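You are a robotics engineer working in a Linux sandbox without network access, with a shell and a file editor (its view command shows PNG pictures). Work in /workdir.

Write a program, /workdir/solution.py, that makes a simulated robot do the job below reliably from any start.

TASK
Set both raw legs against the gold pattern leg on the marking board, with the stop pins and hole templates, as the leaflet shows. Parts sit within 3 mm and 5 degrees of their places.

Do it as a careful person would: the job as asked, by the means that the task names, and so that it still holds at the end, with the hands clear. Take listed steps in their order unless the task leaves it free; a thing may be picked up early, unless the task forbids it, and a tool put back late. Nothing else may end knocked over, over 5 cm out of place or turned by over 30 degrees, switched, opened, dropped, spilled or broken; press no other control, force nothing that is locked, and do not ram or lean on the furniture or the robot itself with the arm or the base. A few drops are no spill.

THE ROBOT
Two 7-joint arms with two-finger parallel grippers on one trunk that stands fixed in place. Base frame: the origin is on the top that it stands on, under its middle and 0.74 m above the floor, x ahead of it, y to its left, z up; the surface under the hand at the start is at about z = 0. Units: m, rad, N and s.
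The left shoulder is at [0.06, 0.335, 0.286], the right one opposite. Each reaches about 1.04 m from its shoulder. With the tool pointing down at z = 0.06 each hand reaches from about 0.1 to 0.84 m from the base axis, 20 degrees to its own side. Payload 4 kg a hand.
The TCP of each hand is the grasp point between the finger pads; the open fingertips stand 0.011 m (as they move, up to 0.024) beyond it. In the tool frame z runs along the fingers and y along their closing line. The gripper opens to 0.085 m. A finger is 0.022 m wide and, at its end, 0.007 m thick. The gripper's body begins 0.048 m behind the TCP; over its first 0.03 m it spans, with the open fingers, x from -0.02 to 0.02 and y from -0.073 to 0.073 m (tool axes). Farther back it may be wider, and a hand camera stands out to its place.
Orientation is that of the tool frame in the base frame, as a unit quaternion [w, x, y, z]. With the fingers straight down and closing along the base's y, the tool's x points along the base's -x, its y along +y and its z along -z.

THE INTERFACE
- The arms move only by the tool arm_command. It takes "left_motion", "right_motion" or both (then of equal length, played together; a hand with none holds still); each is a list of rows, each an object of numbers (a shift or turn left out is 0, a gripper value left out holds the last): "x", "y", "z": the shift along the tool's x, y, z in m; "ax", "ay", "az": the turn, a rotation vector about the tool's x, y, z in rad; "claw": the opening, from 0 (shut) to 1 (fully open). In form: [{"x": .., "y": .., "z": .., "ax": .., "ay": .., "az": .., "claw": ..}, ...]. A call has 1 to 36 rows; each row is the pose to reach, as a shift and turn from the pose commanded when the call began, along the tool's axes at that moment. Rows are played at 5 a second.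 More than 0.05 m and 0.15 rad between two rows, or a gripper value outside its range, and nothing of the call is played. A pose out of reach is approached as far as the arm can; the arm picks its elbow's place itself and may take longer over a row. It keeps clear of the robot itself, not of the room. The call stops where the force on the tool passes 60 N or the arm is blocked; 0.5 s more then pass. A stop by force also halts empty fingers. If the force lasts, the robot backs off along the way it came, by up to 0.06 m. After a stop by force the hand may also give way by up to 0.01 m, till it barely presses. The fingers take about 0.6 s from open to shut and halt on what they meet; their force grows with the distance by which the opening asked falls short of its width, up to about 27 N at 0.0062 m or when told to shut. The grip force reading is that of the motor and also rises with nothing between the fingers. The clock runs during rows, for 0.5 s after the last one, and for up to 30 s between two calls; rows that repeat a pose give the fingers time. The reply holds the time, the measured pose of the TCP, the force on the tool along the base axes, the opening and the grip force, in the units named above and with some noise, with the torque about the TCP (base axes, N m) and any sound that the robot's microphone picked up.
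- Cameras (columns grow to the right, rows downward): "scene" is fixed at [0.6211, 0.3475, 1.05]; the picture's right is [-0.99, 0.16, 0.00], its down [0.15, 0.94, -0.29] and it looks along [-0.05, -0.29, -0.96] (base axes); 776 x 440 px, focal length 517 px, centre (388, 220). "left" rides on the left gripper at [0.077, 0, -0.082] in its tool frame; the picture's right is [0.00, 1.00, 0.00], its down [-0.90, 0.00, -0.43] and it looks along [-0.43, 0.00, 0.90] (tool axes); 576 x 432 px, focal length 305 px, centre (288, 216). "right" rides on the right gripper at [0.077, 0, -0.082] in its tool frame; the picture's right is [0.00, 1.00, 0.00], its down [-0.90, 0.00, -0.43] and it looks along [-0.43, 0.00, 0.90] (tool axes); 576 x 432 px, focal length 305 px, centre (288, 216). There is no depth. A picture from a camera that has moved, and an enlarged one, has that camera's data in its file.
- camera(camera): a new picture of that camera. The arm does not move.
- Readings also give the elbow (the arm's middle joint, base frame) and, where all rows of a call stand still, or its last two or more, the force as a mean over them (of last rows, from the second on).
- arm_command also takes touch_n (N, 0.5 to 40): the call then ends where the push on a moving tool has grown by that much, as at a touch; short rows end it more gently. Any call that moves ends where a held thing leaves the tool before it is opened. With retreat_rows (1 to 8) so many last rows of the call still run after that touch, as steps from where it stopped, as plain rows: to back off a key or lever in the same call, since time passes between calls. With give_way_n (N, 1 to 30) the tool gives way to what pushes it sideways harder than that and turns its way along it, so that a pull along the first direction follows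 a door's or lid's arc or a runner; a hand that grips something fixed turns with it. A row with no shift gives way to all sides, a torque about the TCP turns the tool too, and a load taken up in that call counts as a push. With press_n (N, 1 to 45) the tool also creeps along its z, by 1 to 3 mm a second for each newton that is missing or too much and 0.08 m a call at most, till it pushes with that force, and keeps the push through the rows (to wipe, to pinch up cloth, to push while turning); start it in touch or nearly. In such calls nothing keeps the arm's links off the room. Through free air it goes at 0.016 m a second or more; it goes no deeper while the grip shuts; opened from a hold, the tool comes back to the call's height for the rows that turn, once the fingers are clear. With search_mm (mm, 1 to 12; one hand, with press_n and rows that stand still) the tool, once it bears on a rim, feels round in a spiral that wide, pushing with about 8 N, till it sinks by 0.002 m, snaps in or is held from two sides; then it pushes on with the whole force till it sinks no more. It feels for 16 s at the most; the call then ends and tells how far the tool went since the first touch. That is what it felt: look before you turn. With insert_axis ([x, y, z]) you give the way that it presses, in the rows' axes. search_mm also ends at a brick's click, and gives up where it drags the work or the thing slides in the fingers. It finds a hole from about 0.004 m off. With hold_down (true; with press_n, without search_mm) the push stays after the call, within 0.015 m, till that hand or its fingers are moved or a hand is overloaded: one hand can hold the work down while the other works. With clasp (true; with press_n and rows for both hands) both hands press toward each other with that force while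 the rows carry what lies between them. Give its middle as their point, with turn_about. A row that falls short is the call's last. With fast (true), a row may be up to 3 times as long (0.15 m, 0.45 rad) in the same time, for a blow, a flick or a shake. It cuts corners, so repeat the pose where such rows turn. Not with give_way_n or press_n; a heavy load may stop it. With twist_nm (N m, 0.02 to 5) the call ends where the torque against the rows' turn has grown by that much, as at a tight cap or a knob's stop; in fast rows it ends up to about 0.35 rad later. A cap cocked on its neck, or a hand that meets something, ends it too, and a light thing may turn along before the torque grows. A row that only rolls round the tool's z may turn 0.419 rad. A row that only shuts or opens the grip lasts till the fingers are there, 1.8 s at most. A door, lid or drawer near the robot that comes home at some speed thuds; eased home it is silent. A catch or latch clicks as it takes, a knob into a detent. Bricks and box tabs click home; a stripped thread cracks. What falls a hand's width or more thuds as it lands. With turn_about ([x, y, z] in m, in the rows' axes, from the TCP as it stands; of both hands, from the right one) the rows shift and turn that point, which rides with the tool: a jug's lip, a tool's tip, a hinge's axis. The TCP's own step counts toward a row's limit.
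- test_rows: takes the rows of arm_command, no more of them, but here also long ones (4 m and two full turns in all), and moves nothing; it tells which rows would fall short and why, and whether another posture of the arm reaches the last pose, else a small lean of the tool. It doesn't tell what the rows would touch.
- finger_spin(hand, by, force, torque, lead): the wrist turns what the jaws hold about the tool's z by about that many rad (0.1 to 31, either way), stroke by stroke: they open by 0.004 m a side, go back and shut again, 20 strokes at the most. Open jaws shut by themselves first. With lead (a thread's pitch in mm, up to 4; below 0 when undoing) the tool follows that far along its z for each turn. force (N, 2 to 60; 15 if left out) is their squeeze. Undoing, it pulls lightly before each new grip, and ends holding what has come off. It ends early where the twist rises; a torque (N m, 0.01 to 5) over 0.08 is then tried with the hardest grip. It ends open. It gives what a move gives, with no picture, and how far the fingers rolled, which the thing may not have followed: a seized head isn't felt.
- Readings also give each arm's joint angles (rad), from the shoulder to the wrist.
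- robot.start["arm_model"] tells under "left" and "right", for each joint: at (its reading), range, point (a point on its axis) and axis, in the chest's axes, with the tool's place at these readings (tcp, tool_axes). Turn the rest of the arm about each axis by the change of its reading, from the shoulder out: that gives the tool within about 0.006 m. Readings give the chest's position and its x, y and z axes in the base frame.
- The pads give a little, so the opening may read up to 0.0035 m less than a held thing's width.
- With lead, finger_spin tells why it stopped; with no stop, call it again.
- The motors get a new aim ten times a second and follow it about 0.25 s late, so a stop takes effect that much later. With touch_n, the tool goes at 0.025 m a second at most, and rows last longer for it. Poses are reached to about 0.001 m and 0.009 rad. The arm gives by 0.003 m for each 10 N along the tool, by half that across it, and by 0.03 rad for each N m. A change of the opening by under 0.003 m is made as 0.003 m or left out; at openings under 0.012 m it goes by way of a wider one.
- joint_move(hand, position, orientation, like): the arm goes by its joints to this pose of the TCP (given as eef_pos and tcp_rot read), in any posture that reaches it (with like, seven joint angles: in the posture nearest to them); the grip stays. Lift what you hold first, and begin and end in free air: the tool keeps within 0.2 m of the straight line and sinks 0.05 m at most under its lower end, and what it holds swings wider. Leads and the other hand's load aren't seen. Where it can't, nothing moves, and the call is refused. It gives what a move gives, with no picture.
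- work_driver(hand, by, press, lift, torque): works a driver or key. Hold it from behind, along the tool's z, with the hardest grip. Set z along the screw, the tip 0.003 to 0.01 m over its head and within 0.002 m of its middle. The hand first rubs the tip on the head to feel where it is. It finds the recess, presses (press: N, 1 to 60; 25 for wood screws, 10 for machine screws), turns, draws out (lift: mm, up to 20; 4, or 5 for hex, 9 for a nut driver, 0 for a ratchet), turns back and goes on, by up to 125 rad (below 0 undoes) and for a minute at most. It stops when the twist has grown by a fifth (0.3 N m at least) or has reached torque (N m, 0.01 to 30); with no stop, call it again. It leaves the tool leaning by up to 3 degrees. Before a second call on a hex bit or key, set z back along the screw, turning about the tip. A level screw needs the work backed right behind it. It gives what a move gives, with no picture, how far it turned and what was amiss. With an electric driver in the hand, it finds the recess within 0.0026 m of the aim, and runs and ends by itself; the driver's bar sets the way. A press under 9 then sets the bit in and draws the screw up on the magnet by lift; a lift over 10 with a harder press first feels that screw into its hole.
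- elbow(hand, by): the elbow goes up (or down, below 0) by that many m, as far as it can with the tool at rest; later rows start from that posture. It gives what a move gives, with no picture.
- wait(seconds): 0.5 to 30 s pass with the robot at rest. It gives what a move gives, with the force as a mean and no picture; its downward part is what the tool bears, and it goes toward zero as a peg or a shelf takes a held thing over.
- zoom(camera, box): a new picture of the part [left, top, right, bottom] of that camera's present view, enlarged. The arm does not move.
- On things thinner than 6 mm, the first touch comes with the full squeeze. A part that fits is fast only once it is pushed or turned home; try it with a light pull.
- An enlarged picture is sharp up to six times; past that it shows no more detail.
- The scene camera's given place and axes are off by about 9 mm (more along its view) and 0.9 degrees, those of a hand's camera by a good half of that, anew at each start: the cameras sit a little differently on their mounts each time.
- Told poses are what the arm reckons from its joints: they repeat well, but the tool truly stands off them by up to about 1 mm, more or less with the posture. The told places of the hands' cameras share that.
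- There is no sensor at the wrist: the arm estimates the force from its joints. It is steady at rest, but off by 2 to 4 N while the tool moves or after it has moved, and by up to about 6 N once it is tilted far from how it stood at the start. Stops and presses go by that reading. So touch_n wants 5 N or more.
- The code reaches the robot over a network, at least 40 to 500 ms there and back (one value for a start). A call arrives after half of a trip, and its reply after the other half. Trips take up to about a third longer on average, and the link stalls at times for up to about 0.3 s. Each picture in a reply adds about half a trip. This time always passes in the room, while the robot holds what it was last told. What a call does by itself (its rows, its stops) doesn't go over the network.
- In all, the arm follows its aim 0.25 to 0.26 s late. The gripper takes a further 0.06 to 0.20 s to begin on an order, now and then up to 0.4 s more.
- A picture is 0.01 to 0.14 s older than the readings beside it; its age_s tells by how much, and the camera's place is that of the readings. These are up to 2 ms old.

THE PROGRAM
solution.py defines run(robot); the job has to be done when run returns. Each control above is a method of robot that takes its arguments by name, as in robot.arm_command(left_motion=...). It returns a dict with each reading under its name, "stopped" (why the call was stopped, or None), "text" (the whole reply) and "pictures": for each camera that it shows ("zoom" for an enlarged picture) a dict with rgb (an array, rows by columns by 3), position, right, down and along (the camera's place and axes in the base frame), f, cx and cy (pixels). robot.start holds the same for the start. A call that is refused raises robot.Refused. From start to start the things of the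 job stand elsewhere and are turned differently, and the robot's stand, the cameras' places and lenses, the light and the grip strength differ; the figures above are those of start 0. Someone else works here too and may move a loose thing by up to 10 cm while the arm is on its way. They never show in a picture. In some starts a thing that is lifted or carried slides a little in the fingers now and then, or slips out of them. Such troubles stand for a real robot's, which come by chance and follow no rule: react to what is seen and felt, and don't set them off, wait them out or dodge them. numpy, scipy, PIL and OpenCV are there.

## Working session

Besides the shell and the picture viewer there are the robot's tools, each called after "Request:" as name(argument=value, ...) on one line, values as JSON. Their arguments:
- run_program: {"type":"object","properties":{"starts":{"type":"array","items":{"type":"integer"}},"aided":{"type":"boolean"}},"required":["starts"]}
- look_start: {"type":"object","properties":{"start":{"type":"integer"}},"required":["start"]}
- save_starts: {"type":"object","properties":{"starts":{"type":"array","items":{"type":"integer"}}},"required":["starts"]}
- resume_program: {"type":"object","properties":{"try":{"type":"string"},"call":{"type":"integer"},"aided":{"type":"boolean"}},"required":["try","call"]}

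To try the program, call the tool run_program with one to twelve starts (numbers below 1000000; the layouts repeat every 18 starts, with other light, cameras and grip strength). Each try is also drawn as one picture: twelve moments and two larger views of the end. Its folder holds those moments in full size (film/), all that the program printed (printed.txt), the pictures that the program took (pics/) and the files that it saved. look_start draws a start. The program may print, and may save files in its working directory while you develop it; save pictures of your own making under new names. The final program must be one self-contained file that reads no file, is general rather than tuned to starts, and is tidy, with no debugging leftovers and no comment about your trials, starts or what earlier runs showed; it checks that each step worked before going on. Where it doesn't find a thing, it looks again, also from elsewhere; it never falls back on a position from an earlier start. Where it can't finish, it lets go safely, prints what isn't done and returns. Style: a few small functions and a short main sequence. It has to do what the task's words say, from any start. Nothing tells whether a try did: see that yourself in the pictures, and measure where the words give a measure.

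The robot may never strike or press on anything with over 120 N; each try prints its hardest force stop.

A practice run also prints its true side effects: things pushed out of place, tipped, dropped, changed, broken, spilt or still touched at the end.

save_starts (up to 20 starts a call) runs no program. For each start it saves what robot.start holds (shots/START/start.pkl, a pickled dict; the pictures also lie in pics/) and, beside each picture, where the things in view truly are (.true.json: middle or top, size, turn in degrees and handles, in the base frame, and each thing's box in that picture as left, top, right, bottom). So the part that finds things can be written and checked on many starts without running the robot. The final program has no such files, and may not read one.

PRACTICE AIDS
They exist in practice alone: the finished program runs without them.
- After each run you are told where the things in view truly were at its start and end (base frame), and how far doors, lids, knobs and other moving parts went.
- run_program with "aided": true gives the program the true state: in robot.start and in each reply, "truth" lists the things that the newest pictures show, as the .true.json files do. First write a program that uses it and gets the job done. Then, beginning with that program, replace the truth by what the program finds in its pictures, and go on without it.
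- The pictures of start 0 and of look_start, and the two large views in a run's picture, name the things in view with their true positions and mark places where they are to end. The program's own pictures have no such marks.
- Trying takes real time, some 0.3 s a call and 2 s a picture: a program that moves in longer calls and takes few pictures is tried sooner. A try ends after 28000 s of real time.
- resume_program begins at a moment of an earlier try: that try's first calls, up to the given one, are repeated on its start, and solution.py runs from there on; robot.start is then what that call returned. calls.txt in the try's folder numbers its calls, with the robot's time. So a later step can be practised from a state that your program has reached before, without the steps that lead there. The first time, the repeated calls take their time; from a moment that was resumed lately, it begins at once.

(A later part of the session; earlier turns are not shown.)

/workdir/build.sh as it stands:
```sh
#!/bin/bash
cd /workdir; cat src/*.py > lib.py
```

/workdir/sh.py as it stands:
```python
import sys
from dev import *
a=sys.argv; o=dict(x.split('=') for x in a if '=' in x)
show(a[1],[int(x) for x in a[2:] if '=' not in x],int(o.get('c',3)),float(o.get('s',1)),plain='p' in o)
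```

```bash
cd /workdir && cp -r src src_ok033 && ./build.sh && cp lib.py final_033.py; for d in runs/033_*; do echo "$d: $(grep -c 'identify.* OK' $d/log.txt) ok, $(grep -c 'SEAT.* NO' $d/log.txt) seatNO, $(grep -c 'detour' $d/log.txt) detours"; grep -E "identify.*FALSE|locate ok.*FALSE|SWING off|SHORT|REFUSED|SOUND|sight FAILED" $d/log.txt | grep -v "pin block" | cut -c1-170; done; grep "SEAT" runs/033_start107/log.txt | tail -7; n=$(ls runs/033_start107/p*.jpg | tail -1 | grep -o '[0-9]*.jpg' | tr -d '.jpg'); python3 sh.py 033_start107 $((10#$n-7)) $((10#$n-3))
```

```text
runs/033_start102: 11 ok, 0 seatNO, 1 detours
      SWING off #33 [0.001 0.002] [-1.57 -0.01 -0.    1.45 -0.    1.69 -0.  ] [-1.267, -0.01, 0.307, 1.456, 0.002, 1.698, 0.002]
      SWING off #35 [0.001 0.003] [-0.56 -0.01  0.    1.7  -0.    1.45 -0.  ] [-0.88, -0.002, -0.318, 1.689, -0.003, 1.447, 0.002]
      SWING off #36 [0.001 0.002] [ 0.04 -0.01  0.    1.7  -0.    1.45 -0.  ] [-0.55, 0.009, -0.585, 1.679, 0.002, 1.45, 0.0]
      SWING off #37 [0.    0.003] [ 0.49 -0.01  0.    1.69 -0.    1.45  0.23] [-0.3, 0.019, -0.791, 1.674, 0.012, 1.452, 0.227]
      SWING off #38 [0.    0.004] [ 0.86 -0.01  0.    1.69 -0.    1.45  0.47] [0.314, 0.01, -0.546, 1.677, 0.007, 1.452, 0.464]
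      SWING off #75 [0.    0.002] [-1.57 -0.01  0.    1.45  0.    1.69  0.  ] [-1.243, -0.016, 0.328, 1.461, 0.003, 1.693, 0.0]
      SWING off #78 [0.    0.002] [-0.03  0.01  0.    1.95  0.51  1.38 -2.02] [-0.536, 0.024, -0.513, 1.934, 0.517, 1.389, -2.033]
      SWING off #79 [0.    0.006] [ 0.43  0.01  0.    1.95  0.51  1.38 -2.02] [0.089, 0.021, -0.337, 1.936, 0.511, 1.391, -2.025]
      SWING off #143 [0.    0.006] [-1.33  0.03  0.    1.7   0.    1.41 -0.39] [-1.038, 0.024, 0.305, 1.703, -0.01, 1.417, -0.365]
      SWING off #144 [0.001 0.007] [-1.57 -0.01 -0.    1.45 -0.    1.69 -0.  ] [-1.141, -0.019, 0.428, 1.464, 0.005, 1.691, -0.002]
      SWING off #147 [0.001 0.003] [-0.07 -0.    0.    1.73 -0.    1.41 -0.47] [-0.483, 0.012, -0.407, 1.717, 0.002, 1.412, -0.471]
      SWING off #158 [0.001 0.005] [-0.75 -0.    0.    1.73  0.    1.41 -0.24] [-0.258, -0.01, 0.492, 1.74, 0.005, 1.417, -0.234]
      SWING off #159 [0.    0.004] [-1.27 -0.    0.    1.73  0.    1.41 -0.24] [-0.934, -0.01, 0.342, 1.738, 0.0, 1.414, -0.232]
      SWING off #160 [0.001 0.005] [-1.57 -0.01  0.    1.45  0.    1.69  0.  ] [-1.061, -0.023, 0.504, 1.466, 0.009, 1.691, -0.005]
      SWING off #161 [0.    0.001] [-1.31  0.02  0.    1.84 -0.    1.28 -0.46] [-1.011, 0.009, 0.311, 1.85, -0.005, 1.278, -0.452]
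      SWING off #192 [0.001 0.005] [-1.57 -0.01 -0.    1.45 -0.    1.69 -0.  ] [-1.002, -0.021, 0.557, 1.466, 0.014, 1.696, -0.007]
      SWING off #224 [0.    0.004] [-1.57 -0.01  0.    1.45  0.    1.69  0.  ] [-1.197, -0.017, 0.372, 1.464, 0.005, 1.691, 0.002]
      SWING off #330 [0.001 0.006] [ 0.38  0.    0.    1.83  0.41  1.14 -1.14] [0.712, -0.012, 0.337, 1.84, 0.408, 1.131, -1.14]
      SWING off #331 [0.001 0.004] [-0.02  0.    0.    1.83  0.41  1.14 -1.14] [0.487, -0.012, 0.513, 1.836, 0.412, 1.141, -1.136]
      SWING off #332 [0.001 0.002] [-0.42  0.    0.    1.83  0.41  1.14 -1.14] [0.269, -0.021, 0.691, 1.843, 0.422, 1.138, -1.147]
      SWING off #333 [0.001 0.005] [-0.77  0.    0.    1.83  0.41  1.14 -1.14] [-0.302, -0.012, 0.476, 1.838, 0.41, 1.136, -1.133]
      SWING off #339 [0.001 0.006] [-0.02  0.02 -0.    1.82 -0.    1.3   0.  ] [-0.363, 0.03, -0.36, 1.812, 0.016, 1.304, -0.012]
      SWING off #520 [0.001 0.004] [-1.57 -0.01  0.    1.45  0.    1.69  0.  ] [-1.171, -0.019, 0.396, 1.466, 0.007, 1.691, -0.007]
runs/033_start103: 13 ok, 2 seatNO, 2 detours
      SWING off #34 [0.001 0.007] [-0.16  0.   -0.    1.76  0.    1.38  0.42] [-0.508, 0.016, -0.351, 1.752, 0.012, 1.375, 0.41]
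      SWING off #35 [0.    0.005] [ 0.36  0.   -0.    1.76  0.    1.38  0.42] [-0.223, 0.021, -0.59, 1.749, 0.01, 1.374, 0.414]
      SWING off #86 [0.    0.003] [-1.57 -0.01  0.    1.45  0.    1.69 -0.  ] [-1.161, -0.014, 0.41, 1.461, 0.007, 1.698, 0.0]
      SWING off #119 [0.    0.002] [-1.57 -0.01 -0.    1.45 -0.    1.69  0.  ] [-1.152, -0.019, 0.414, 1.466, 0.01, 1.691, -0.003]
      SWING off #120 [0.001 0.008] [-1.35  0.01 -0.    1.77  0.    1.36  0.47] [-1.042, 0.005, 0.314, 1.784, 0.005, 1.36, 0.478]
      SWING off #245 [0.001 0.007] [-1.57 -0.01  0.    1.45  0.    1.69 -0.  ] [-1.246, -0.012, 0.33, 1.461, 0.0, 1.695, 0.007]
      SWING off #247 [0.001 0.005] [-1.47  0.01  0.    1.73 -0.09  1.31  0.55] [-1.091, -0.002, 0.384, 1.74, -0.089, 1.306, 0.552]
      SWING off #297 [0.    0.005] [ 0.31 -0.    0.    1.93  0.43  1.43 -1.99] [-0.084, 0.009, -0.396, 1.922, 0.438, 1.429, -1.993]
      SWING off #304 [0.    0.004] [-1.57 -0.01  0.    1.45  0.    1.69  0.  ] [-1.22, -0.017, 0.349, 1.466, 0.007, 1.689, -0.005]
      SHORT #337 [0.006 0.006] j [0.562, 0.897, -0.251, 1.496, -0.539, 0.6, 1.557] model [-0.71  0.88  0.    1.5  -0.82  0.69  1.75] time: 567.0 left_eef_pos: [0.4271, -0
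      SHORT #341 [0.006 0.   ] j [0.534, 0.852, -0.251, 1.513, -0.527, 0.637, 1.553] model [-0.68  0.82  0.    1.51 -0.78  0.74  1.72] time: 571.5 left_eef_pos: [0.4311, 
      SWING off #349 [0.001 0.004] [-0.8   0.02  0.    1.84 -0.44  1.15  1.22] [-0.44, 0.01, 0.374, 1.85, -0.447, 1.155, 1.227]
      SWING off #350 [0.    0.006] [-1.16  0.02  0.    1.84 -0.44  1.15  1.22] [-0.62, 0.003, 0.553, 1.859, -0.454, 1.152, 1.243]
      SWING off #351 [0.001 0.001] [-1.51  0.02  0.    1.84 -0.44  1.15  1.22] [-0.792, -0.005, 0.728, 1.862, -0.443, 1.15, 1.23]
runs/033_start104: 11 ok, 1 seatNO, 1 detours
      SWING off #35 [0.001 0.006] [-0.38  0.01 -0.    1.76  0.    1.38  0.42] [-0.71, 0.014, -0.332, 1.754, 0.007, 1.375, 0.422]
      SWING off #36 [0.001 0.002] [ 0.14  0.   -0.    1.76  0.    1.38  0.42] [-0.419, 0.026, -0.569, 1.745, 0.017, 1.377, 0.41]
      SWING off #37 [0.001 0.005] [ 0.63  0.   -0.    1.76  0.    1.38  0.48] [0.243, 0.019, -0.382, 1.751, 0.003, 1.377, 0.487]
      SWING off #288 [0.001 0.005] [-1.57 -0.01  0.    1.45  0.    1.69 -0.  ] [-1.22, -0.017, 0.351, 1.464, 0.003, 1.693, 0.003]
      SWING off #396 [0.    0.006] [-1.57 -0.01 -0.    1.45 -0.    1.69  0.  ] [-1.044, -0.021, 0.524, 1.468, 0.009, 1.693, 0.003]
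      SWING off #400 [0.001 0.003] [ 0.54 -0.02  0.    1.97  0.49  1.42 -2.1 ] [0.08, -0.009, -0.442, 1.96, 0.483, 1.415, -2.075]
      SWING off #461 [0.001 0.005] [-1.57 -0.01 -0.    1.45 -0.    1.69  0.  ] [-1.166, -0.016, 0.401, 1.464, 0.009, 1.693, -0.005]
      SWING off #483 [0.001 0.003] [-1.57 -0.01  0.    1.45  0.    1.69 -0.  ] [-1.1, -0.021, 0.468, 1.466, 0.009, 1.693, -0.005]
      SWING off #539 [0.001 0.003] [ 0.43 -0.03  0.    1.98  0.52  1.36 -1.98] [0.03, -0.017, -0.387, 1.967, 0.511, 1.358, -1.967]
      SWING off #591 [0.    0.007] [-1.57 -0.01  0.    1.45  0.    1.69  0.  ] [-1.232, -0.017, 0.332, 1.464, 0.01, 1.689, -0.007]
runs/033_start105: 12 ok, 7 seatNO, 2 detours
      SWING off #11 [0.    0.002] [-1.57 -0.01  0.    1.45  0.    1.69 -0.  ] [-1.105, -0.021, 0.459, 1.464, 0.01, 1.693, -0.005]
      SWING off #34 [0.    0.005] [-1.38  0.   -0.    1.75  0.    1.39  0.42] [-1.002, -0.014, 0.375, 1.768, 0.009, 1.381, 0.424]
      SWING off #37 [0.001 0.003] [ 0.18  0.   -0.    1.76  0.    1.37  0.46] [-0.187, 0.012, -0.361, 1.754, 0.007, 1.374, 0.459]
      SWING off #93 [0.001 0.004] [-0.96 -0.02  0.    1.76  0.18  1.38 -1.38] [-0.641, -0.031, 0.311, 1.773, 0.187, 1.381, -1.391]
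      SWING off #115 [0.    0.006] [-0.28 -0.01 -0.    1.73 -0.    1.41 -0.46] [-0.691, 0.009, -0.414, 1.721, 0.007, 1.41, -0.469]
      SWING off #116 [0.001 0.003] [ 0.24 -0.01 -0.    1.73 -0.    1.41 -0.46] [-0.403, 0.014, -0.646, 1.716, 0.009, 1.408, -0.464]
      SWING off #132 [0.    0.007] [-0.75 -0.   -0.    1.73 -0.    1.41 -0.28] [-0.377, -0.012, 0.382, 1.742, 0.0, 1.412, -0.274]
      SWING off #133 [0.    0.003] [-1.27 -0.   -0.    1.73 -0.    1.41 -0.23] [-0.628, -0.019, 0.637, 1.745, 0.012, 1.415, -0.232]
      SWING off #134 [0.    0.008] [-1.57 -0.01 -0.    1.45 -0.    1.69 -0.  ] [-1.171, -0.021, 0.396, 1.466, 0.007, 1.689, 0.002]
      SWING off #145 [0.    0.002] [-1.57 -0.01  0.    1.45  0.    1.69 -0.  ] [-1.222, -0.016, 0.351, 1.463, 0.003, 1.693, 0.002]
      SWING off #178 [0.    0.003] [-1.57 -0.01 -0.    1.45 -0.    1.69 -0.  ] [-1.244, -0.014, 0.326, 1.461, 0.003, 1.695, 0.002]
      SWING off #332 [0.001 0.003] [-1.57 -0.01  0.    1.45  0.    1.69 -0.  ] [-1.244, -0.016, 0.33, 1.459, 0.002, 1.695, 0.002]
      SWING off #427 [0.    0.006] [-1.57 -0.01 -0.    1.45 -0.    1.69  0.  ] [-1.269, -0.016, 0.302, 1.463, 0.003, 1.693, -0.003]
      SWING off #534 [0.    0.004] [-0.41 -0.    0.    1.75  0.4   1.36 -1.34] [-0.742, 0.007, -0.321, 1.737, 0.398, 1.358, -1.328]
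      SWING off #591 [0.    0.003] [-1.57 -0.01  0.    1.45  0.    1.69 -0.  ] [-1.019, -0.023, 0.541, 1.466, 0.014, 1.695, -0.005]
      SWING off #690 [0.001 0.003] [ 0.56  0.01 -0.    1.87  0.44  1.43 -1.88] [0.894, -0.002, 0.342, 1.881, 0.445, 1.431, -1.873]
      SWING off #691 [0.    0.003] [ 0.03  0.   -0.    1.87  0.44  1.42 -1.82] [0.604, -0.016, 0.578, 1.887, 0.445, 1.415, -1.822]
      SWING off #694 [0.    0.006] [-1.57 -0.01  0.    1.45  0.    1.69  0.  ] [-1.11, -0.021, 0.457, 1.466, 0.009, 1.691, -0.009]
runs/033_start106: 15 ok, 0 seatNO, 2 detours
      SWING off #12 [0.001 0.007] [-1.32 -0.    0.    1.74  0.    1.4  -0.  ] [-1.023, -0.014, 0.304, 1.752, 0.002, 1.398, 0.002]
      SWING off #13 [0.001 0.003] [-1.57 -0.01  0.    1.45  0.    1.69 -0.  ] [-1.127, -0.019, 0.438, 1.466, 0.009, 1.691, -0.005]
      SWING off #34 [0.001 0.002] [-1.38 -0.    0.    1.75 -0.    1.39  0.41] [-1.026, -0.012, 0.356, 1.759, 0.005, 1.391, 0.407]
      SWING off #37 [0.001 0.005] [ 0.16  0.   -0.    1.76 -0.    1.37  0.47] [-0.211, 0.01, -0.374, 1.758, 0.005, 1.368, 0.466]
      SWING off #74 [0.001 0.002] [ 1.14 -0.01 -0.    1.96  0.51  1.37 -1.99] [0.806, 0.002, -0.328, 1.953, 0.515, 1.363, -1.99]
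      SWING off #206 [0.    0.003] [-1.57 -0.01  0.    1.45  0.    1.69 -0.  ] [-1.122, -0.017, 0.445, 1.463, 0.007, 1.696, -0.003]
      SWING off #294 [0.    0.005] [-0.11 -0.02  0.    1.89  0.34  1.28 -1.29] [0.197, -0.035, 0.304, 1.901, 0.346, 1.279, -1.299]
      SWING off #297 [0.001 0.003] [-1.57 -0.01  0.    1.45  0.    1.69 -0.  ] [-1.222, -0.016, 0.349, 1.461, 0.003, 1.693, 0.003]
      SHORT #332 [0.006 0.   ] j [0.538, 0.648, -0.239, 1.787, -0.101, 0.731, -1.463] model [-0.7   0.62  0.    1.79 -0.3   0.77 -1.29] time: 675.1 left_eef_pos: [0.3622,
      SHORT #360 [0.006 0.011] j [0.689, 1.271, -0.065, 1.166, -1.312, 1.035, 2.332] model [-0.72  1.27  0.    1.17 -1.37  1.06  2.34] time: 731.7 left_eef_pos: [0.3798, 
      SWING off #377 [0.001 0.003] [-0.61 -0.01 -0.    1.67 -0.25  1.28  0.75] [-0.241, -0.024, 0.37, 1.684, -0.248, 1.278, 0.752]
      SWING off #379 [0.    0.003] [-1.32 -0.01 -0.    1.67 -0.25  1.28  0.75] [-0.991, -0.023, 0.319, 1.681, -0.243, 1.281, 0.745]
      SWING off #394 [0.001 0.003] [ 0.    0.02 -0.    1.88  0.44  1.38 -1.8 ] [0.335, 0.016, 0.347, 1.885, 0.436, 1.372, -1.785]
      SWING off #397 [0.001 0.003] [-1.57 -0.01  0.    1.45  0.    1.69 -0.  ] [-1.183, -0.016, 0.384, 1.463, 0.009, 1.696, -0.002]
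      SWING off #443 [0.    0.004] [-1.57 -0.01 -0.    1.45 -0.    1.69  0.  ] [-1.161, -0.017, 0.412, 1.463, 0.003, 1.693, 0.0]
      SWING off #627 [0.001 0.004] [ 0.45  0.    0.    1.9   0.49  1.37 -1.87] [0.757, -0.012, 0.311, 1.916, 0.494, 1.365, -1.861]
      SWING off #697 [0.    0.003] [-1.57 -0.01  0.    1.45  0.    1.69 -0.  ] [-1.185, -0.016, 0.382, 1.461, 0.009, 1.695, -0.003]
runs/033_start107: 12 ok, 0 seatNO, 1 detours
      SWING off #13 [0.001 0.001] [-1.57 -0.01  0.    1.45  0.    1.69 -0.  ] [-1.216, -0.016, 0.354, 1.461, 0.005, 1.695, 0.0]
      SWING off #37 [0.001 0.003] [ 0.34  0.   -0.    1.76 -0.    1.38  0.42] [-0.188, 0.024, -0.532, 1.747, 0.012, 1.375, 0.408]
      SWING off #82 [0.001 0.007] [-1.57 -0.01  0.    1.45  0.    1.69 -0.  ] [-1.187, -0.019, 0.379, 1.466, 0.01, 1.691, -0.009]
      SWING off #114 [0.    0.007] [-1.57 -0.01 -0.    1.45 -0.    1.69 -0.  ] [-1.148, -0.019, 0.422, 1.466, 0.003, 1.693, 0.005]
      SWING off #208 [0.    0.002] [-0.46 -0.03  0.    1.7  -0.28  1.19  0.71] [-0.154, -0.04, 0.3, 1.707, -0.262, 1.183, 0.7]
      SWING off #212 [0.001 0.003] [-1.57 -0.01  0.    1.45  0.    1.69  0.  ] [-1.227, -0.014, 0.346, 1.459, 0.005, 1.696, 0.003]
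      SWING off #374 [0.001 0.002] [ 0.17  0.03 -0.    1.76  0.24  1.12 -0.69] [0.478, 0.023, 0.316, 1.77, 0.232, 1.117, -0.672]
      SWING off #429 [0.001 0.004] [-1.57 -0.01 -0.    1.45 -0.    1.69  0.  ] [-0.929, -0.03, 0.632, 1.471, 0.016, 1.689, -0.009]
      SWING off #432 [0.    0.005] [-0.06  0.   -0.    1.95  0.48  1.44 -2.13] [-0.48, 0.017, -0.415, 1.937, 0.48, 1.44, -2.129]
      SWING off #482 [0.    0.005] [-1.57 -0.01  0.    1.45  0.    1.69 -0.  ] [-1.203, -0.014, 0.363, 1.461, 0.009, 1.695, -0.007]
runs/033_start108: 13 ok, 0 seatNO, 3 detours
      SWING off #116 [0.001 0.005] [-1.57 -0.01 -0.    1.45 -0.    1.69  0.  ] [-1.241, -0.017, 0.335, 1.463, 0.002, 1.693, 0.009]
    sight FAILED [0. 0. 0.] mm [ 0. -0. -0.] deg to go [ -0.7   1.2 -32.1] mm [ 0.3  0.  -0.1] deg p64:0.33 [FALSE err [ 0. -7. 10.] y-97 t11]
      SHORT #336 [0.008 0.01 ] j [0.171, 1.185, -0.157, 0.864, -1.11, 0.295, -1.709] model [-0.23  1.17  0.    0.87 -1.33  0.36 -1.62] time: 671.8 left_eef_pos: [0.9262, 
      SHORT #337 [0.007 0.007] j [-0.079, 1.114, -0.503, 1.126, -1.201, 0.154, -1.316] model [-0.14  1.06  0.    1.13 -1.67  0.42 -1.2 ] time: 675.4 left_eef_pos: [0.8929
      SWING off #435 [0.    0.003] [ 0.38  0.02  0.    1.88  0.52  1.18 -1.51] [0.674, 0.016, 0.305, 1.894, 0.518, 1.173, -1.503]
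      SHORT #465 [0.006 0.007] j [0.567, 0.859, 0.159, 1.358, -0.119, 0.941, -1.435] model [ 0.48  0.86  0.    1.36 -0.03  0.92  1.55] time: 921.8 left_eef_pos: [0.0594, 
runs/033_start109: 15 ok, 0 seatNO, 0 detours
      SWING off #36 [0.    0.005] [-0.24  0.   -0.    1.76 -0.    1.37  0.47] [-0.677, 0.017, -0.44, 1.751, 0.002, 1.375, 0.473]
      SWING off #71 [0.001 0.003] [-1.57 -0.01  0.    1.45  0.    1.69 -0.  ] [-1.213, -0.016, 0.358, 1.463, 0.003, 1.695, 0.002]
      SWING off #75 [0.    0.005] [ 0.42  0.01  0.    1.95  0.51  1.38 -2.02] [-0.084, 0.024, -0.51, 1.936, 0.52, 1.388, -2.025]
      SWING off #90 [0.    0.004] [-1.57 -0.01 -0.    1.45 -0.    1.69  0.  ] [-1.239, -0.016, 0.33, 1.463, 0.009, 1.693, -0.005]
      SWING off #137 [0.    0.002] [-0.09 -0.    0.    1.73  0.    1.41 -0.72] [-0.497, 0.01, -0.405, 1.719, 0.007, 1.412, -0.719]
      SWING off #147 [0.    0.006] [-0.74 -0.    0.    1.73  0.    1.42 -0.24] [-0.375, -0.012, 0.374, 1.74, 0.002, 1.414, -0.229]
      SWING off #148 [0.001 0.003] [-1.27 -0.    0.    1.73  0.    1.42 -0.24] [-0.632, -0.024, 0.634, 1.747, 0.016, 1.41, -0.246]
      SWING off #149 [0.    0.005] [-1.57 -0.01  0.    1.45  0.    1.69 -0.  ] [-1.162, -0.021, 0.401, 1.466, 0.01, 1.689, -0.003]
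      SWING off #182 [0.001 0.002] [-1.34  0.01 -0.    1.8   0.    1.33  0.34] [-1.042, -0.003, 0.304, 1.812, 0.003, 1.33, 0.342]
      SWING off #213 [0.    0.006] [-1.57 -0.01  0.    1.45  0.    1.69  0.  ] [-1.199, -0.014, 0.374, 1.459, 0.003, 1.696, -0.003]
      SWING off #257 [0.    0.005] [-1.57 -0.01 -0.    1.45 -0.    1.69  0.  ] [-1.108, -0.021, 0.454, 1.468, 0.012, 1.689, -0.005]
      SWING off #306 [0.    0.002] [-1.57 -0.01  0.    1.45  0.    1.69 -0.  ] [-1.271, -0.012, 0.304, 1.459, 0.002, 1.695, 0.005]
      SWING off #418 [0.    0.004] [-1.57 -0.01 -0.    1.45 -0.    1.69 -0.  ] [-1.096, -0.019, 0.476, 1.463, 0.005, 1.696, -0.002]
      SWING off #498 [0.001 0.006] [-1.57 -0.01  0.    1.45  0.    1.69 -0.  ] [-1.061, -0.023, 0.504, 1.464, 0.01, 1.695, -0.01]
      SWING off #654 [0.    0.008] [-1.57 -0.01 -0.    1.45 -0.    1.69 -0.  ] [-1.267, -0.014, 0.3, 1.463, 0.009, 1.693, -0.009]
      SWING off #706 [0.    0.007] [-1.57 -0.01  0.    1.45  0.    1.69 -0.  ] [-1.21, -0.019, 0.358, 1.464, 0.009, 1.691, -0.009]
runs/033_start110: 13 ok, 0 seatNO, 2 detours
      SWING off #12 [0.    0.004] [-1.57 -0.01  0.    1.45  0.    1.69 -0.  ] [-1.26, -0.012, 0.314, 1.459, 0.002, 1.696, 0.003]
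      SWING off #37 [0.001 0.004] [ 0.14  0.01 -0.    1.76 -0.    1.38  0.41] [-0.335, 0.017, -0.473, 1.751, 0.009, 1.375, 0.407]
      SWING off #38 [0.    0.005] [ 0.66  0.01 -0.    1.76 -0.    1.38  0.41] [0.318, 0.017, -0.344, 1.751, 0.007, 1.379, 0.403]
      SWING off #194 [0.    0.004] [-1.57 -0.01  0.    1.45  0.    1.69 -0.  ] [-1.25, -0.016, 0.319, 1.461, 0.009, 1.693, -0.002]
      SWING off #285 [0.001 0.003] [-1.57 -0.01  0.    1.45  0.    1.69  0.  ] [-1.157, -0.014, 0.412, 1.461, 0.005, 1.695, -0.003]
      SWING off #438 [0.001 0.003] [-1.35  0.01 -0.    1.79  0.    1.34 -0.  ] [-0.569, -0.012, 0.782, 1.805, 0.009, 1.347, 0.002]
      SWING off #439 [0.001 0.004] [-1.57 -0.01  0.    1.45  0.    1.69 -0.  ] [-1.134, -0.021, 0.433, 1.464, 0.007, 1.691, -0.003]
runs/033_start111: 11 ok, 0 seatNO, 0 detours
      SWING off #11 [0.    0.007] [-1.19 -0.01  0.    1.67  0.    1.48 -0.  ] [-0.833, -0.016, 0.36, 1.672, 0.002, 1.489, 0.002]
      SWING off #12 [0.001 0.003] [-1.57 -0.01  0.    1.45  0.    1.69  0.  ] [-1.005, -0.023, 0.56, 1.468, 0.01, 1.693, -0.005]
      SWING off #33 [0.001 0.005] [-1.4  -0.    0.    1.72 -0.    1.43  0.32] [-0.916, -0.019, 0.485, 1.733, 0.007, 1.424, 0.325]
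      SWING off #37 [0.    0.006] [ 0.61  0.   -0.    1.76 -0.    1.38  0.47] [0.129, 0.019, -0.489, 1.751, 0.01, 1.375, 0.457]
      SWING off #75 [0.    0.003] [-1.57 -0.01  0.    1.45  0.    1.69  0.  ] [-1.255, -0.014, 0.318, 1.461, 0.002, 1.695, 0.0]
      SWING off #80 [0.001 0.004] [ 1.15 -0.01 -0.    1.96  0.51  1.37 -2.  ] [0.784, 0.005, -0.361, 1.951, 0.515, 1.368, -1.991]
      SWING off #121 [0.    0.007] [-1.57 -0.01  0.    1.45  0.    1.69 -0.  ] [-1.262, -0.017, 0.312, 1.463, 0.0, 1.691, 0.005]
      SWING off #154 [0.    0.004] [-1.57 -0.01 -0.    1.45 -0.    1.69 -0.  ] [-1.204, -0.014, 0.372, 1.459, 0.002, 1.696, 0.003]
      SWING off #249 [0.001 0.005] [-0.84  0.03 -0.    1.73 -0.16  1.28  0.57] [-0.443, 0.021, 0.421, 1.738, -0.173, 1.285, 0.595]
      SWING off #365 [0.001 0.004] [ 0.86  0.   -0.    1.95  0.4   1.54 -2.34] [0.545, 0.009, -0.311, 1.946, 0.401, 1.536, -2.337]
      SWING off #371 [0.001 0.003] [-1.57 -0.01  0.    1.45  0.    1.69 -0.  ] [-1.239, -0.017, 0.326, 1.463, 0.005, 1.691, -0.002]
      SWING off #518 [0.001 0.006] [-1.57 -0.01  0.    1.45  0.    1.69  0.  ] [-1.262, -0.01, 0.311, 1.457, 0.002, 1.696, -0.003]
runs/033_start112: 13 ok, 0 seatNO, 2 detours
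      SWING off #34 [0.001 0.006] [-0.13  0.   -0.    1.76 -0.    1.37  0.43] [-0.585, 0.016, -0.457, 1.752, 0.01, 1.37, 0.414]
      SWING off #36 [0.001 0.004] [ 0.81  0.   -0.    1.76 -0.    1.37  0.85] [0.372, 0.019, -0.44, 1.751, 0.009, 1.375, 0.848]
      SWING off #128 [0.001 0.004] [-1.57 -0.01 -0.    1.45 -0.    1.69  0.  ] [-0.953, -0.023, 0.613, 1.466, 0.012, 1.698, -0.005]
      SWING off #193 [0.001 0.004] [-1.57 -0.01  0.    1.45  0.    1.69  0.  ] [-1.051, -0.024, 0.506, 1.47, 0.014, 1.689, -0.012]
      SWING off #269 [0.001 0.005] [-1.57 -0.01 -0.    1.45 -0.    1.69 -0.  ] [-0.997, -0.026, 0.565, 1.468, 0.012, 1.691, -0.005]
      SWING off #274 [0.001 0.002] [ 0.93  0.02 -0.    1.94  0.48  1.43 -2.1 ] [0.585, 0.031, -0.351, 1.925, 0.492, 1.433, -2.114]
      SWING off #280 [0.001 0.006] [-1.57 -0.01  0.    1.45  0.    1.69 -0.  ] [-1.25, -0.014, 0.325, 1.463, 0.0, 1.693, 0.0]
      SWING off #326 [0.001 0.004] [-1.57 -0.01 -0.    1.45 -0.    1.69  0.  ] [-0.96, -0.026, 0.606, 1.468, 0.012, 1.695, -0.002]
      SWING off #384 [0.001 0.007] [-1.57 -0.01 -0.    1.45 -0.    1.69 -0.  ] [-1.058, -0.017, 0.513, 1.461, 0.005, 1.698, -0.005]
      SWING off #442 [0.    0.007] [-1.57 -0.01  0.    1.45  0.    1.69  0.  ] [-1.211, -0.017, 0.36, 1.464, 0.003, 1.691, -0.003]
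      SWING off #444 [0.    0.006] [-1.32  0.02  0.    1.83 -0.    1.3  -0.65] [-0.934, 0.01, 0.398, 1.836, -0.005, 1.299, -0.634]
      SWING off #569 [0.    0.005] [ 0.59 -0.01  0.    1.97  0.48  1.43 -2.11] [0.223, 0.002, -0.358, 1.955, 0.482, 1.429, -2.112]
      SWING off #617 [0.001 0.006] [-1.57 -0.01  0.    1.45 -0.    1.69 -0.  ] [-1.239, -0.016, 0.326, 1.463, 0.01, 1.693, -0.003]
runs/033_start113: 14 ok, 2 seatNO, 3 detours
      SWING off #234 [0.    0.003] [-1.27 -0.01 -0.    1.57  0.04  1.41 -0.12] [-0.845, -0.024, 0.417, 1.588, 0.047, 1.403, -0.122]
      SWING off #235 [0.    0.003] [-1.57 -0.01 -0.    1.45 -0.    1.69  0.  ] [-0.981, -0.028, 0.579, 1.471, 0.016, 1.689, -0.009]
      SWING off #445 [0.001 0.004] [-1.57 -0.01 -0.    1.45 -0.    1.69 -0.  ] [-1.232, -0.017, 0.339, 1.466, 0.003, 1.689, 0.002]
      SWING off #646 [0.001 0.003] [0.27 0.02 0.   1.69 0.18 1.39 1.27] [0.559, 0.014, 0.307, 1.696, 0.175, 1.384, 1.283]
      SWING off #650 [0.    0.003] [-1.32 -0.   -0.    1.69  0.04  1.46  0.25] [-0.916, -0.01, 0.403, 1.702, 0.044, 1.459, 0.248]
      SWING off #651 [0.    0.006] [-1.57 -0.01 -0.    1.45 -0.    1.69  0.  ] [-1.03, -0.026, 0.534, 1.471, 0.01, 1.688, -0.007]
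SEAT gold pattern leg YES [-0.1  0.5  1.6] mm [-0.1 -0.1  0.2] deg p142:0 p143:0.77
SEAT left raw leg YES [-0.3  1.  -1.9] mm [-0.4  0.2 -0. ] deg p142:0 p144:0.87
SEAT far raw leg YES [ 0.1  0.  -2.3] mm [-0.6 -0.5  0.2] deg p142:0 p145:0.75
SEAT left stop pin YES [ 1.2  2.  -0.3] mm [ 4.9 -2.5  1. ] deg p142:0 p146:0.67
SEAT far stop pin YES [ 0.1 -0.2 -0.2] mm [-0.   0.2  1.1] deg p142:0 p147:0.64
SEAT near hole template YES [-0.9 -0.7 -1.5] mm [ 0.1 -0.1  0.1] deg p142:0 p148:0.94
SEAT right hole template YES [ 0.7 -0.5  0.1] mm [-1.6 -1.  -0.1] deg p142:0 p149:0.94
```

View /workdir/v/a.png

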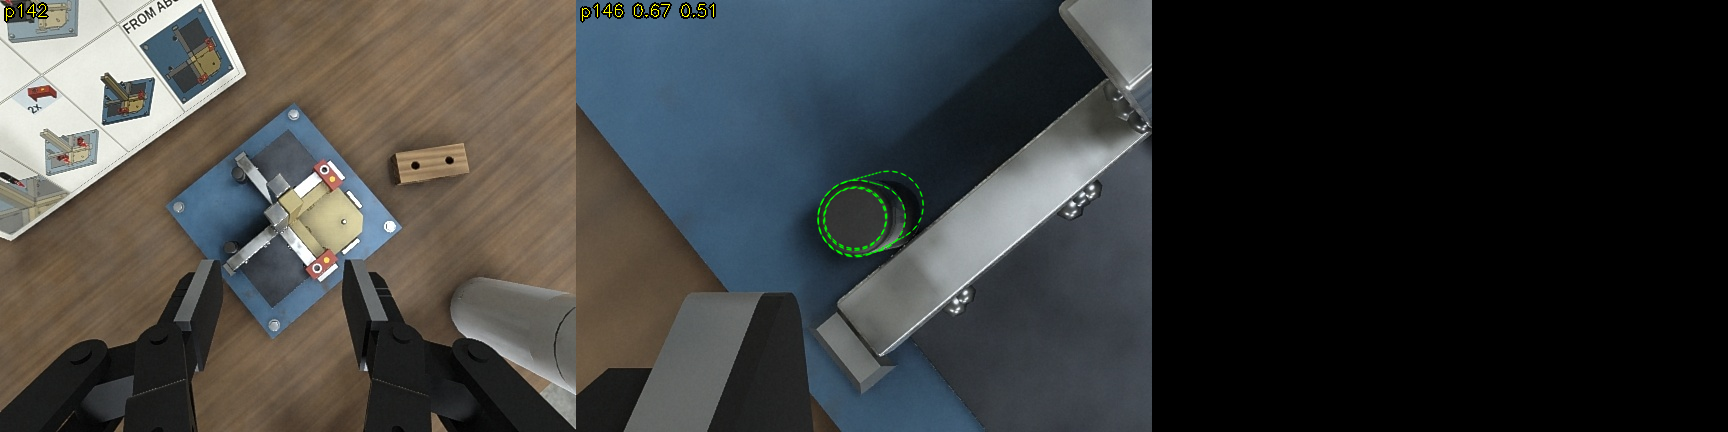

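```bash
cd /workdir && for s in 103 104 105 113; do echo "== $s"; grep -E "SEAT|CHOOSE|Trying" runs/033_start$s/log.txt | cut -c1-130 | grep -B1 -A2 "SEAT.* NO"; done
```

```text
== 103
SEAT far raw leg YES [ 0.5 -0.3 -0.7] mm [-0.2 -0.1  0.1] deg p122:0 p125:0.71
SEAT left stop pin NO None p122:0 p126:0.45
SEAT far stop pin YES [-0.5  0.4 -0.4] mm [-0.1  0.1 -0. ] deg p122:0 p127:0.65
SEAT near hole template NO None p122:0 p128:0.62
SEAT left stop pin YES [ 1.2 -0.6 -2. ] mm [-0.1  3.3  5.7] deg p129:0 p130:0.64
SEAT near hole template YES [-0.6 -0.8 -0.9] mm [-0.5 -0.3 -0.6] deg p129:0 p131:0.93
== 104
SEAT far raw leg YES [ 0.8 -0.1  0.6] mm [-0.3  0.2  0.1] deg p126:0 p129:0.82
SEAT left stop pin NO [1.8 3.  0.1] mm [ 6.1 -3.3  1. ] deg p126:0 p130:0.69
SEAT far stop pin YES [-0.7  0.1  0.1] mm [-0.1 -0.1  1.1] deg p126:0 p131:0.66
SEAT left stop pin YES [ 1.3  2.6 -0.7] mm [ 3.6 -1.4  1.1] deg p132:0 p133:0.56
== 105
CHOOSE far stop pin detour to stop pin [173.3 -73.1  28. ] yaw -111.5 tilt 0.0 left stop pin [ 192.9 -305.4    8. ] yaw 86.5 tilt 
SEAT far raw leg NO None p127:0 p128:0.10
SEAT far raw leg NO None p134:0 p136:0.26
SEAT gold pattern leg NO None p140:0 p141:0.33
SEAT far raw leg NO None p140:0 p142:0.43
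SEAT gold pattern leg NO None p145:0 p146:0.30
SEAT left raw leg YES [-0.2 -1.6 -0.3] mm [0.2 0.1 0.1] deg p145:0 p147:0.81
SEAT far raw leg NO None p145:0 p148:0.45
SEAT left stop pin YES [ 0.5 -0.2  0.5] mm [0.9 0.8 0.7] deg p145:0 p149:0.68
SEAT far raw leg NO None p150:0 p151:0.42
SEAT far raw leg YES [ 1.2 -0.4 -0.1] mm [-0.1  0.3  0.5] deg p153:0 p154:0.78
SEAT gold pattern leg YES [ 0.8 -0.3  0.2] mm [-0.1  0.3  0.1] deg p155:0 p156:0.78
== 113
SEAT left stop pin YES [ 0.1  0.  -0. ] mm [ 0. -0. -0.] deg p178:0 p182:0.66
SEAT far stop pin NO [ 1.6 -1.   5.1] mm [-6.3 -3.9  2.6] deg p178:0 p183:0.67
SEAT near hole template YES [ 0.   1.1 -2.7] mm [-0.7 -0.1 -0.4] deg p178:0 p184:0.93
SEAT far stop pin YES [ 0.5 -0.1  0.8] mm [0.3 0.1 1.1] deg p185:0 p186:0.70
--
SEAT left stop pin YES [ 0.1 -0.   0.1] mm [ 0.  0. -0.] deg p202:0 p206:0.66
SEAT far stop pin NO [ 1.5 -1.2  5.2] mm [-7.1 -3.9  2.6] deg p202:0 p207:0.66
SEAT near hole template YES [ 0.   1.  -2.8] mm [-0.6  0.3 -0.2] deg p202:0 p208:0.92
SEAT right hole template YES [-0.7  0.3 -1.6] mm [ 1.   4.1 -0.2] deg p202:0 p209:0.95
```

```bash
cd /workdir && grep -vE "SWING|^ +#" runs/033_start105/log.txt | sed -n '/CHOOSE far stop pin detour/,/SEAT gold pattern leg YES.*p156/p' | cut -c1-150; python3 sh.py 033_start105 127 128 134 136 140 141 142 146 148
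```

```text
CHOOSE far stop pin detour to stop pin [173.3 -73.1  28. ] yaw -111.5 tilt 0.0 left stop pin [ 192.9 -305.4    8. ] yaw 86.5 tilt 90.0 cost 25.6 tilt 
  travel left [ 196. -269.   86.] tilt 15 elbow 18 j [ 1.4  0.8  0.1  1.5 -0.3  0.7 -2.6] t 685.6 call 387 cpu 0.1
    locate ok stop pin [ 192.1 -306.2    8. ] yaw 82.7 tilt 90.0 [-0.8 -0.8 -0. ] mm [ 0.  -0.  -0.9] deg p121:0.69 p122:0.67 [TRUE err [ 0. -0. -0.] 
    locate ok stop pin [ 192.4 -306.3    8. ] yaw 81.1 tilt 90.0 [ 0.3 -0.1 -0. ] mm [ 0. -0.  0.] deg p123:0.66 p124:0.67 [TRUE err [ 0. -0. -0.] y17
    lifted [ 194.8 -284.9   60.2] drag 0 F [2.2, 0.6, -0.5]
  travel left [180. -54.  82.] tilt 75 elbow 54 j [ 0.3  1.2 -0.1  2.4 -1.7  1.2 -2.7] t 707.1 call 399 cpu 0.2
    sight load [0.3 0.4 2.2] mm [-1.8  0.5 -0. ] deg to go [ -0.2  -0.7 -34.4] mm [ 1.8 -0.4  0.2] deg p126:0.70 [TRUE err [1. 1. 1.] y-54 t0]
  !! travel there is no free way 
  !! travel there is no free way 
  !! travel there is no free way 
  !! travel there is no free way 
  !! travel there is no free way 
  !! travel there is no free way 
  !! travel there is no free way 
  !! travel there is no free way 
  !! travel there is no free way 
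  !! travel there is no free way 
  !! travel there is no free way 
  !! travel there is no free way 
  !! travel there is no free way 
  !! travel there is no free way 
  !! travel there is no free way 
  !! travel there is no free way 
  !! travel there is no free way 
  !! travel there is no free way 
  !! travel there is no free way 
  !! travel there is no free way 
  !! travel there is no free way 
  !! travel there is no free way 
  !! travel there is no free way 
  !! travel there is no free way 
  !! travel there is no free way 
  !! travel there is no free way 
  !! travel there is no free way 
  !! travel there is no free way 
  !! travel there is no free way 
  !! travel there is no free way 
  travel left [282. 165. 349.] tilt 0 elbow 8 j [ 0.7 -0.1  0.1  1.8  0.   1.4 -2.7] t 766.1 call 414 cpu 0.4
SEAT far raw leg NO None p127:0 p128:0.10
    identify raw leg [ 501. -247.   15.] p127/129 no [0.09 0.06 0.06 0.05]
    identify raw leg [575. 227.  15.] p127/130 no [0.1  0.06 0.05 0.05]
    identify stop pin [34. 45. 15.] p127/131 no [0.16 0.15 0.14 0.14]
    identify stop pin [55. 12. 15.] p127/132 no [0.16 0.14 0.14 0.14]
    identify stop pin [172. -84.  15.] p127/133 OK stop pin [174.6 -74.8  28. ] yaw -170.0 tilt 0.0[TRUE err [ 2. -1.  0.] y-54 t0] [0.7 0.7 0.7 0.7]
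  travel left [ 60. 640. 436.] tilt 0 elbow 7 j [-1.3 -0.   0.3  1.5  0.   1.7 -0. ] t 788.5 call 427 cpu 0.2
  travel right [  75. -490.  348.] tilt 0 elbow 10 j [-1.4 -0.4  0.   2.   0.   1.5 -1.3] t 794.0 call 429 cpu 0.0
    locate LOST pin block [ 164.8 -393.8   11. ] yaw -91.8 tilt 0.0 [0. 0. 0.] mm [ 0.  0. -0.] deg p134:0.41 [TRUE err [ 1.  0. -0.] y-92 t0]
    locate ok pin block [ 163.9 -393.8   11. ] yaw -92.0 tilt 0.0 [-1.  0. -0.] mm [-0.  -0.  -0.2] deg p135:0.79 [TRUE err [-0.  0. -0.] y-92 t0]
SEAT far raw leg NO None p134:0 p136:0.26
    identify stop pin [ 163. -419.   30.] p134/137 no [0.03 0.03 0.02 0.02]
    identify stop pin [ 439. -359.   31.] p134/138 no [0.16 0.11 0.11 0.11]
    identify stop pin [ 406. -368.   15.] p134/139 no [0.31 0.3  0.25 0.25]
  travel right [ 495. -614.  348.] tilt 0 elbow 7 j [-0.6  0.5 -0.   1.   0.   1.6  1.3] t 809.4 call 440 cpu 0.1
    locate ok hole template [ 466.  -536.2   11. ] yaw 124.4 tilt 0.0 [-1.4 -0.7 -0. ] mm [0.  0.  0.3] deg p140:0.72 [TRUE err [-0.  1. -0.] y124 t0]
    locate ok hole template [ 466.4 -641.    11. ] yaw -111.9 tilt 0.0 [-1.8 -0.6 -0. ] mm [-0.   0.   0.7] deg p140:0.73 [TRUE err [-1.  0. -0.] y-11
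    locate ok pin block [ 163.6 -394.    11. ] yaw -91.5 tilt 0.0 [-0.3 -0.2 -0. ] mm [0.  0.  0.6] deg p140:0.85 
SEAT gold pattern leg NO None p140:0 p141:0.33
SEAT far raw leg NO None p140:0 p142:0.43
    identify stop pin [ 163. -419.   30.] p140/143 no [0. 0. 0. 0.]
    identify stop pin [ 357. -345.   31.] p140/144 no [0.37 0.35 0.33 0.33]
  travel right [182.  65. 348.] tilt 0 elbow 8 j [ 1.2  0.2 -0.   1.4  0.   1.4  0.8] t 823.8 call 451 cpu 0.1
    locate ok stop pin [175.8 -74.2  28. ] yaw -170.0 tilt 0.0 [ 1.2  0.6 -0. ] mm [-0.  0. -0.] deg p145:0.82 [TRUE err [ 3. -0.  0.] y-54 t0]
SEAT gold pattern leg NO None p145:0 p146:0.30
SEAT left raw leg YES [-0.2 -1.6 -0.3] mm [0.2 0.1 0.1] deg p145:0 p147:0.81
SEAT far raw leg NO None p145:0 p148:0.45
SEAT left stop pin YES [ 0.5 -0.2  0.5] mm [0.9 0.8 0.7] deg p145:0 p149:0.68
  travel right [  60. -640.  436.] tilt 0 elbow 6 j [-1.4 -0.   0.2  1.5 -0.   1.7  0. ] t 844.1 call 465 cpu 0.2
  travel left [566. 198. 348.] tilt 0 elbow 6 j [ 0.3  0.5  0.   1.   0.   1.6 -0.6] t 856.0 call 471 cpu 0.1
SEAT far raw leg NO None p150:0 p151:0.42
    identify raw leg [591. 225.  15.] p150/152 no [0.07 0.07 0.06 0.06]
  travel left [ 310. -135.  348.] tilt 0 elbow 6 j [ 1.1  0.5  0.   1.   0.   1.6 -2.1] t 867.4 call 478 cpu 0.1
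    locate ok hole template [ 467.2 -535.6   11. ] yaw 123.7 tilt 0.0 [ 1.2  0.7 -0. ] mm [-0.   0.  -0.7] deg p153:0.76 [TRUE err [ 1.  1. -0.] y124 
    locate ok pin block [ 164.8 -393.9   11. ] yaw -91.8 tilt 0.0 [ 1.2  0.1 -0. ] mm [-0.   0.  -0.3] deg p153:0.86 [TRUE err [ 1.  0. -0.] y-92 t0]
    locate ok stop pin [173.4 -74.7  28. ] yaw -169.3 tilt 0.0 [-2.4 -0.5 -0. ] mm [-0.   0.   0.7] deg p153:0.80 [TRUE err [ 0. -1.  0.] y-54 t0]
SEAT far raw leg YES [ 1.2 -0.4 -0.1] mm [-0.1  0.3  0.5] deg p153:0 p154:0.78
  travel left [ 291. -153.  370.] tilt 15 elbow 6 j [1.2 0.4 0.  1.2 0.2 1.4 2.2] t 886.8 call 486 cpu 0.1
    locate ok hole template [ 468.1 -537.2   11. ] yaw 125.0 tilt 0.0 [ 0.9 -1.6 -0. ] mm [-0.  -0.   1.3] deg p155:0.79 [TRUE err [ 2. -0. -0.] y124 
    locate ok hole template [ 469.  -642.9   11. ] yaw -112.6 tilt 0.0 [ 2.6 -1.9  0. ] mm [ 0.   0.  -0.7] deg p155:0.72 [TRUE err [ 2. -2. -0.] y-11
SEAT gold pattern leg YES [ 0.8 -0.3  0.2] mm [-0.1  0.3  0.1] deg p155:0 p156:0.78
```

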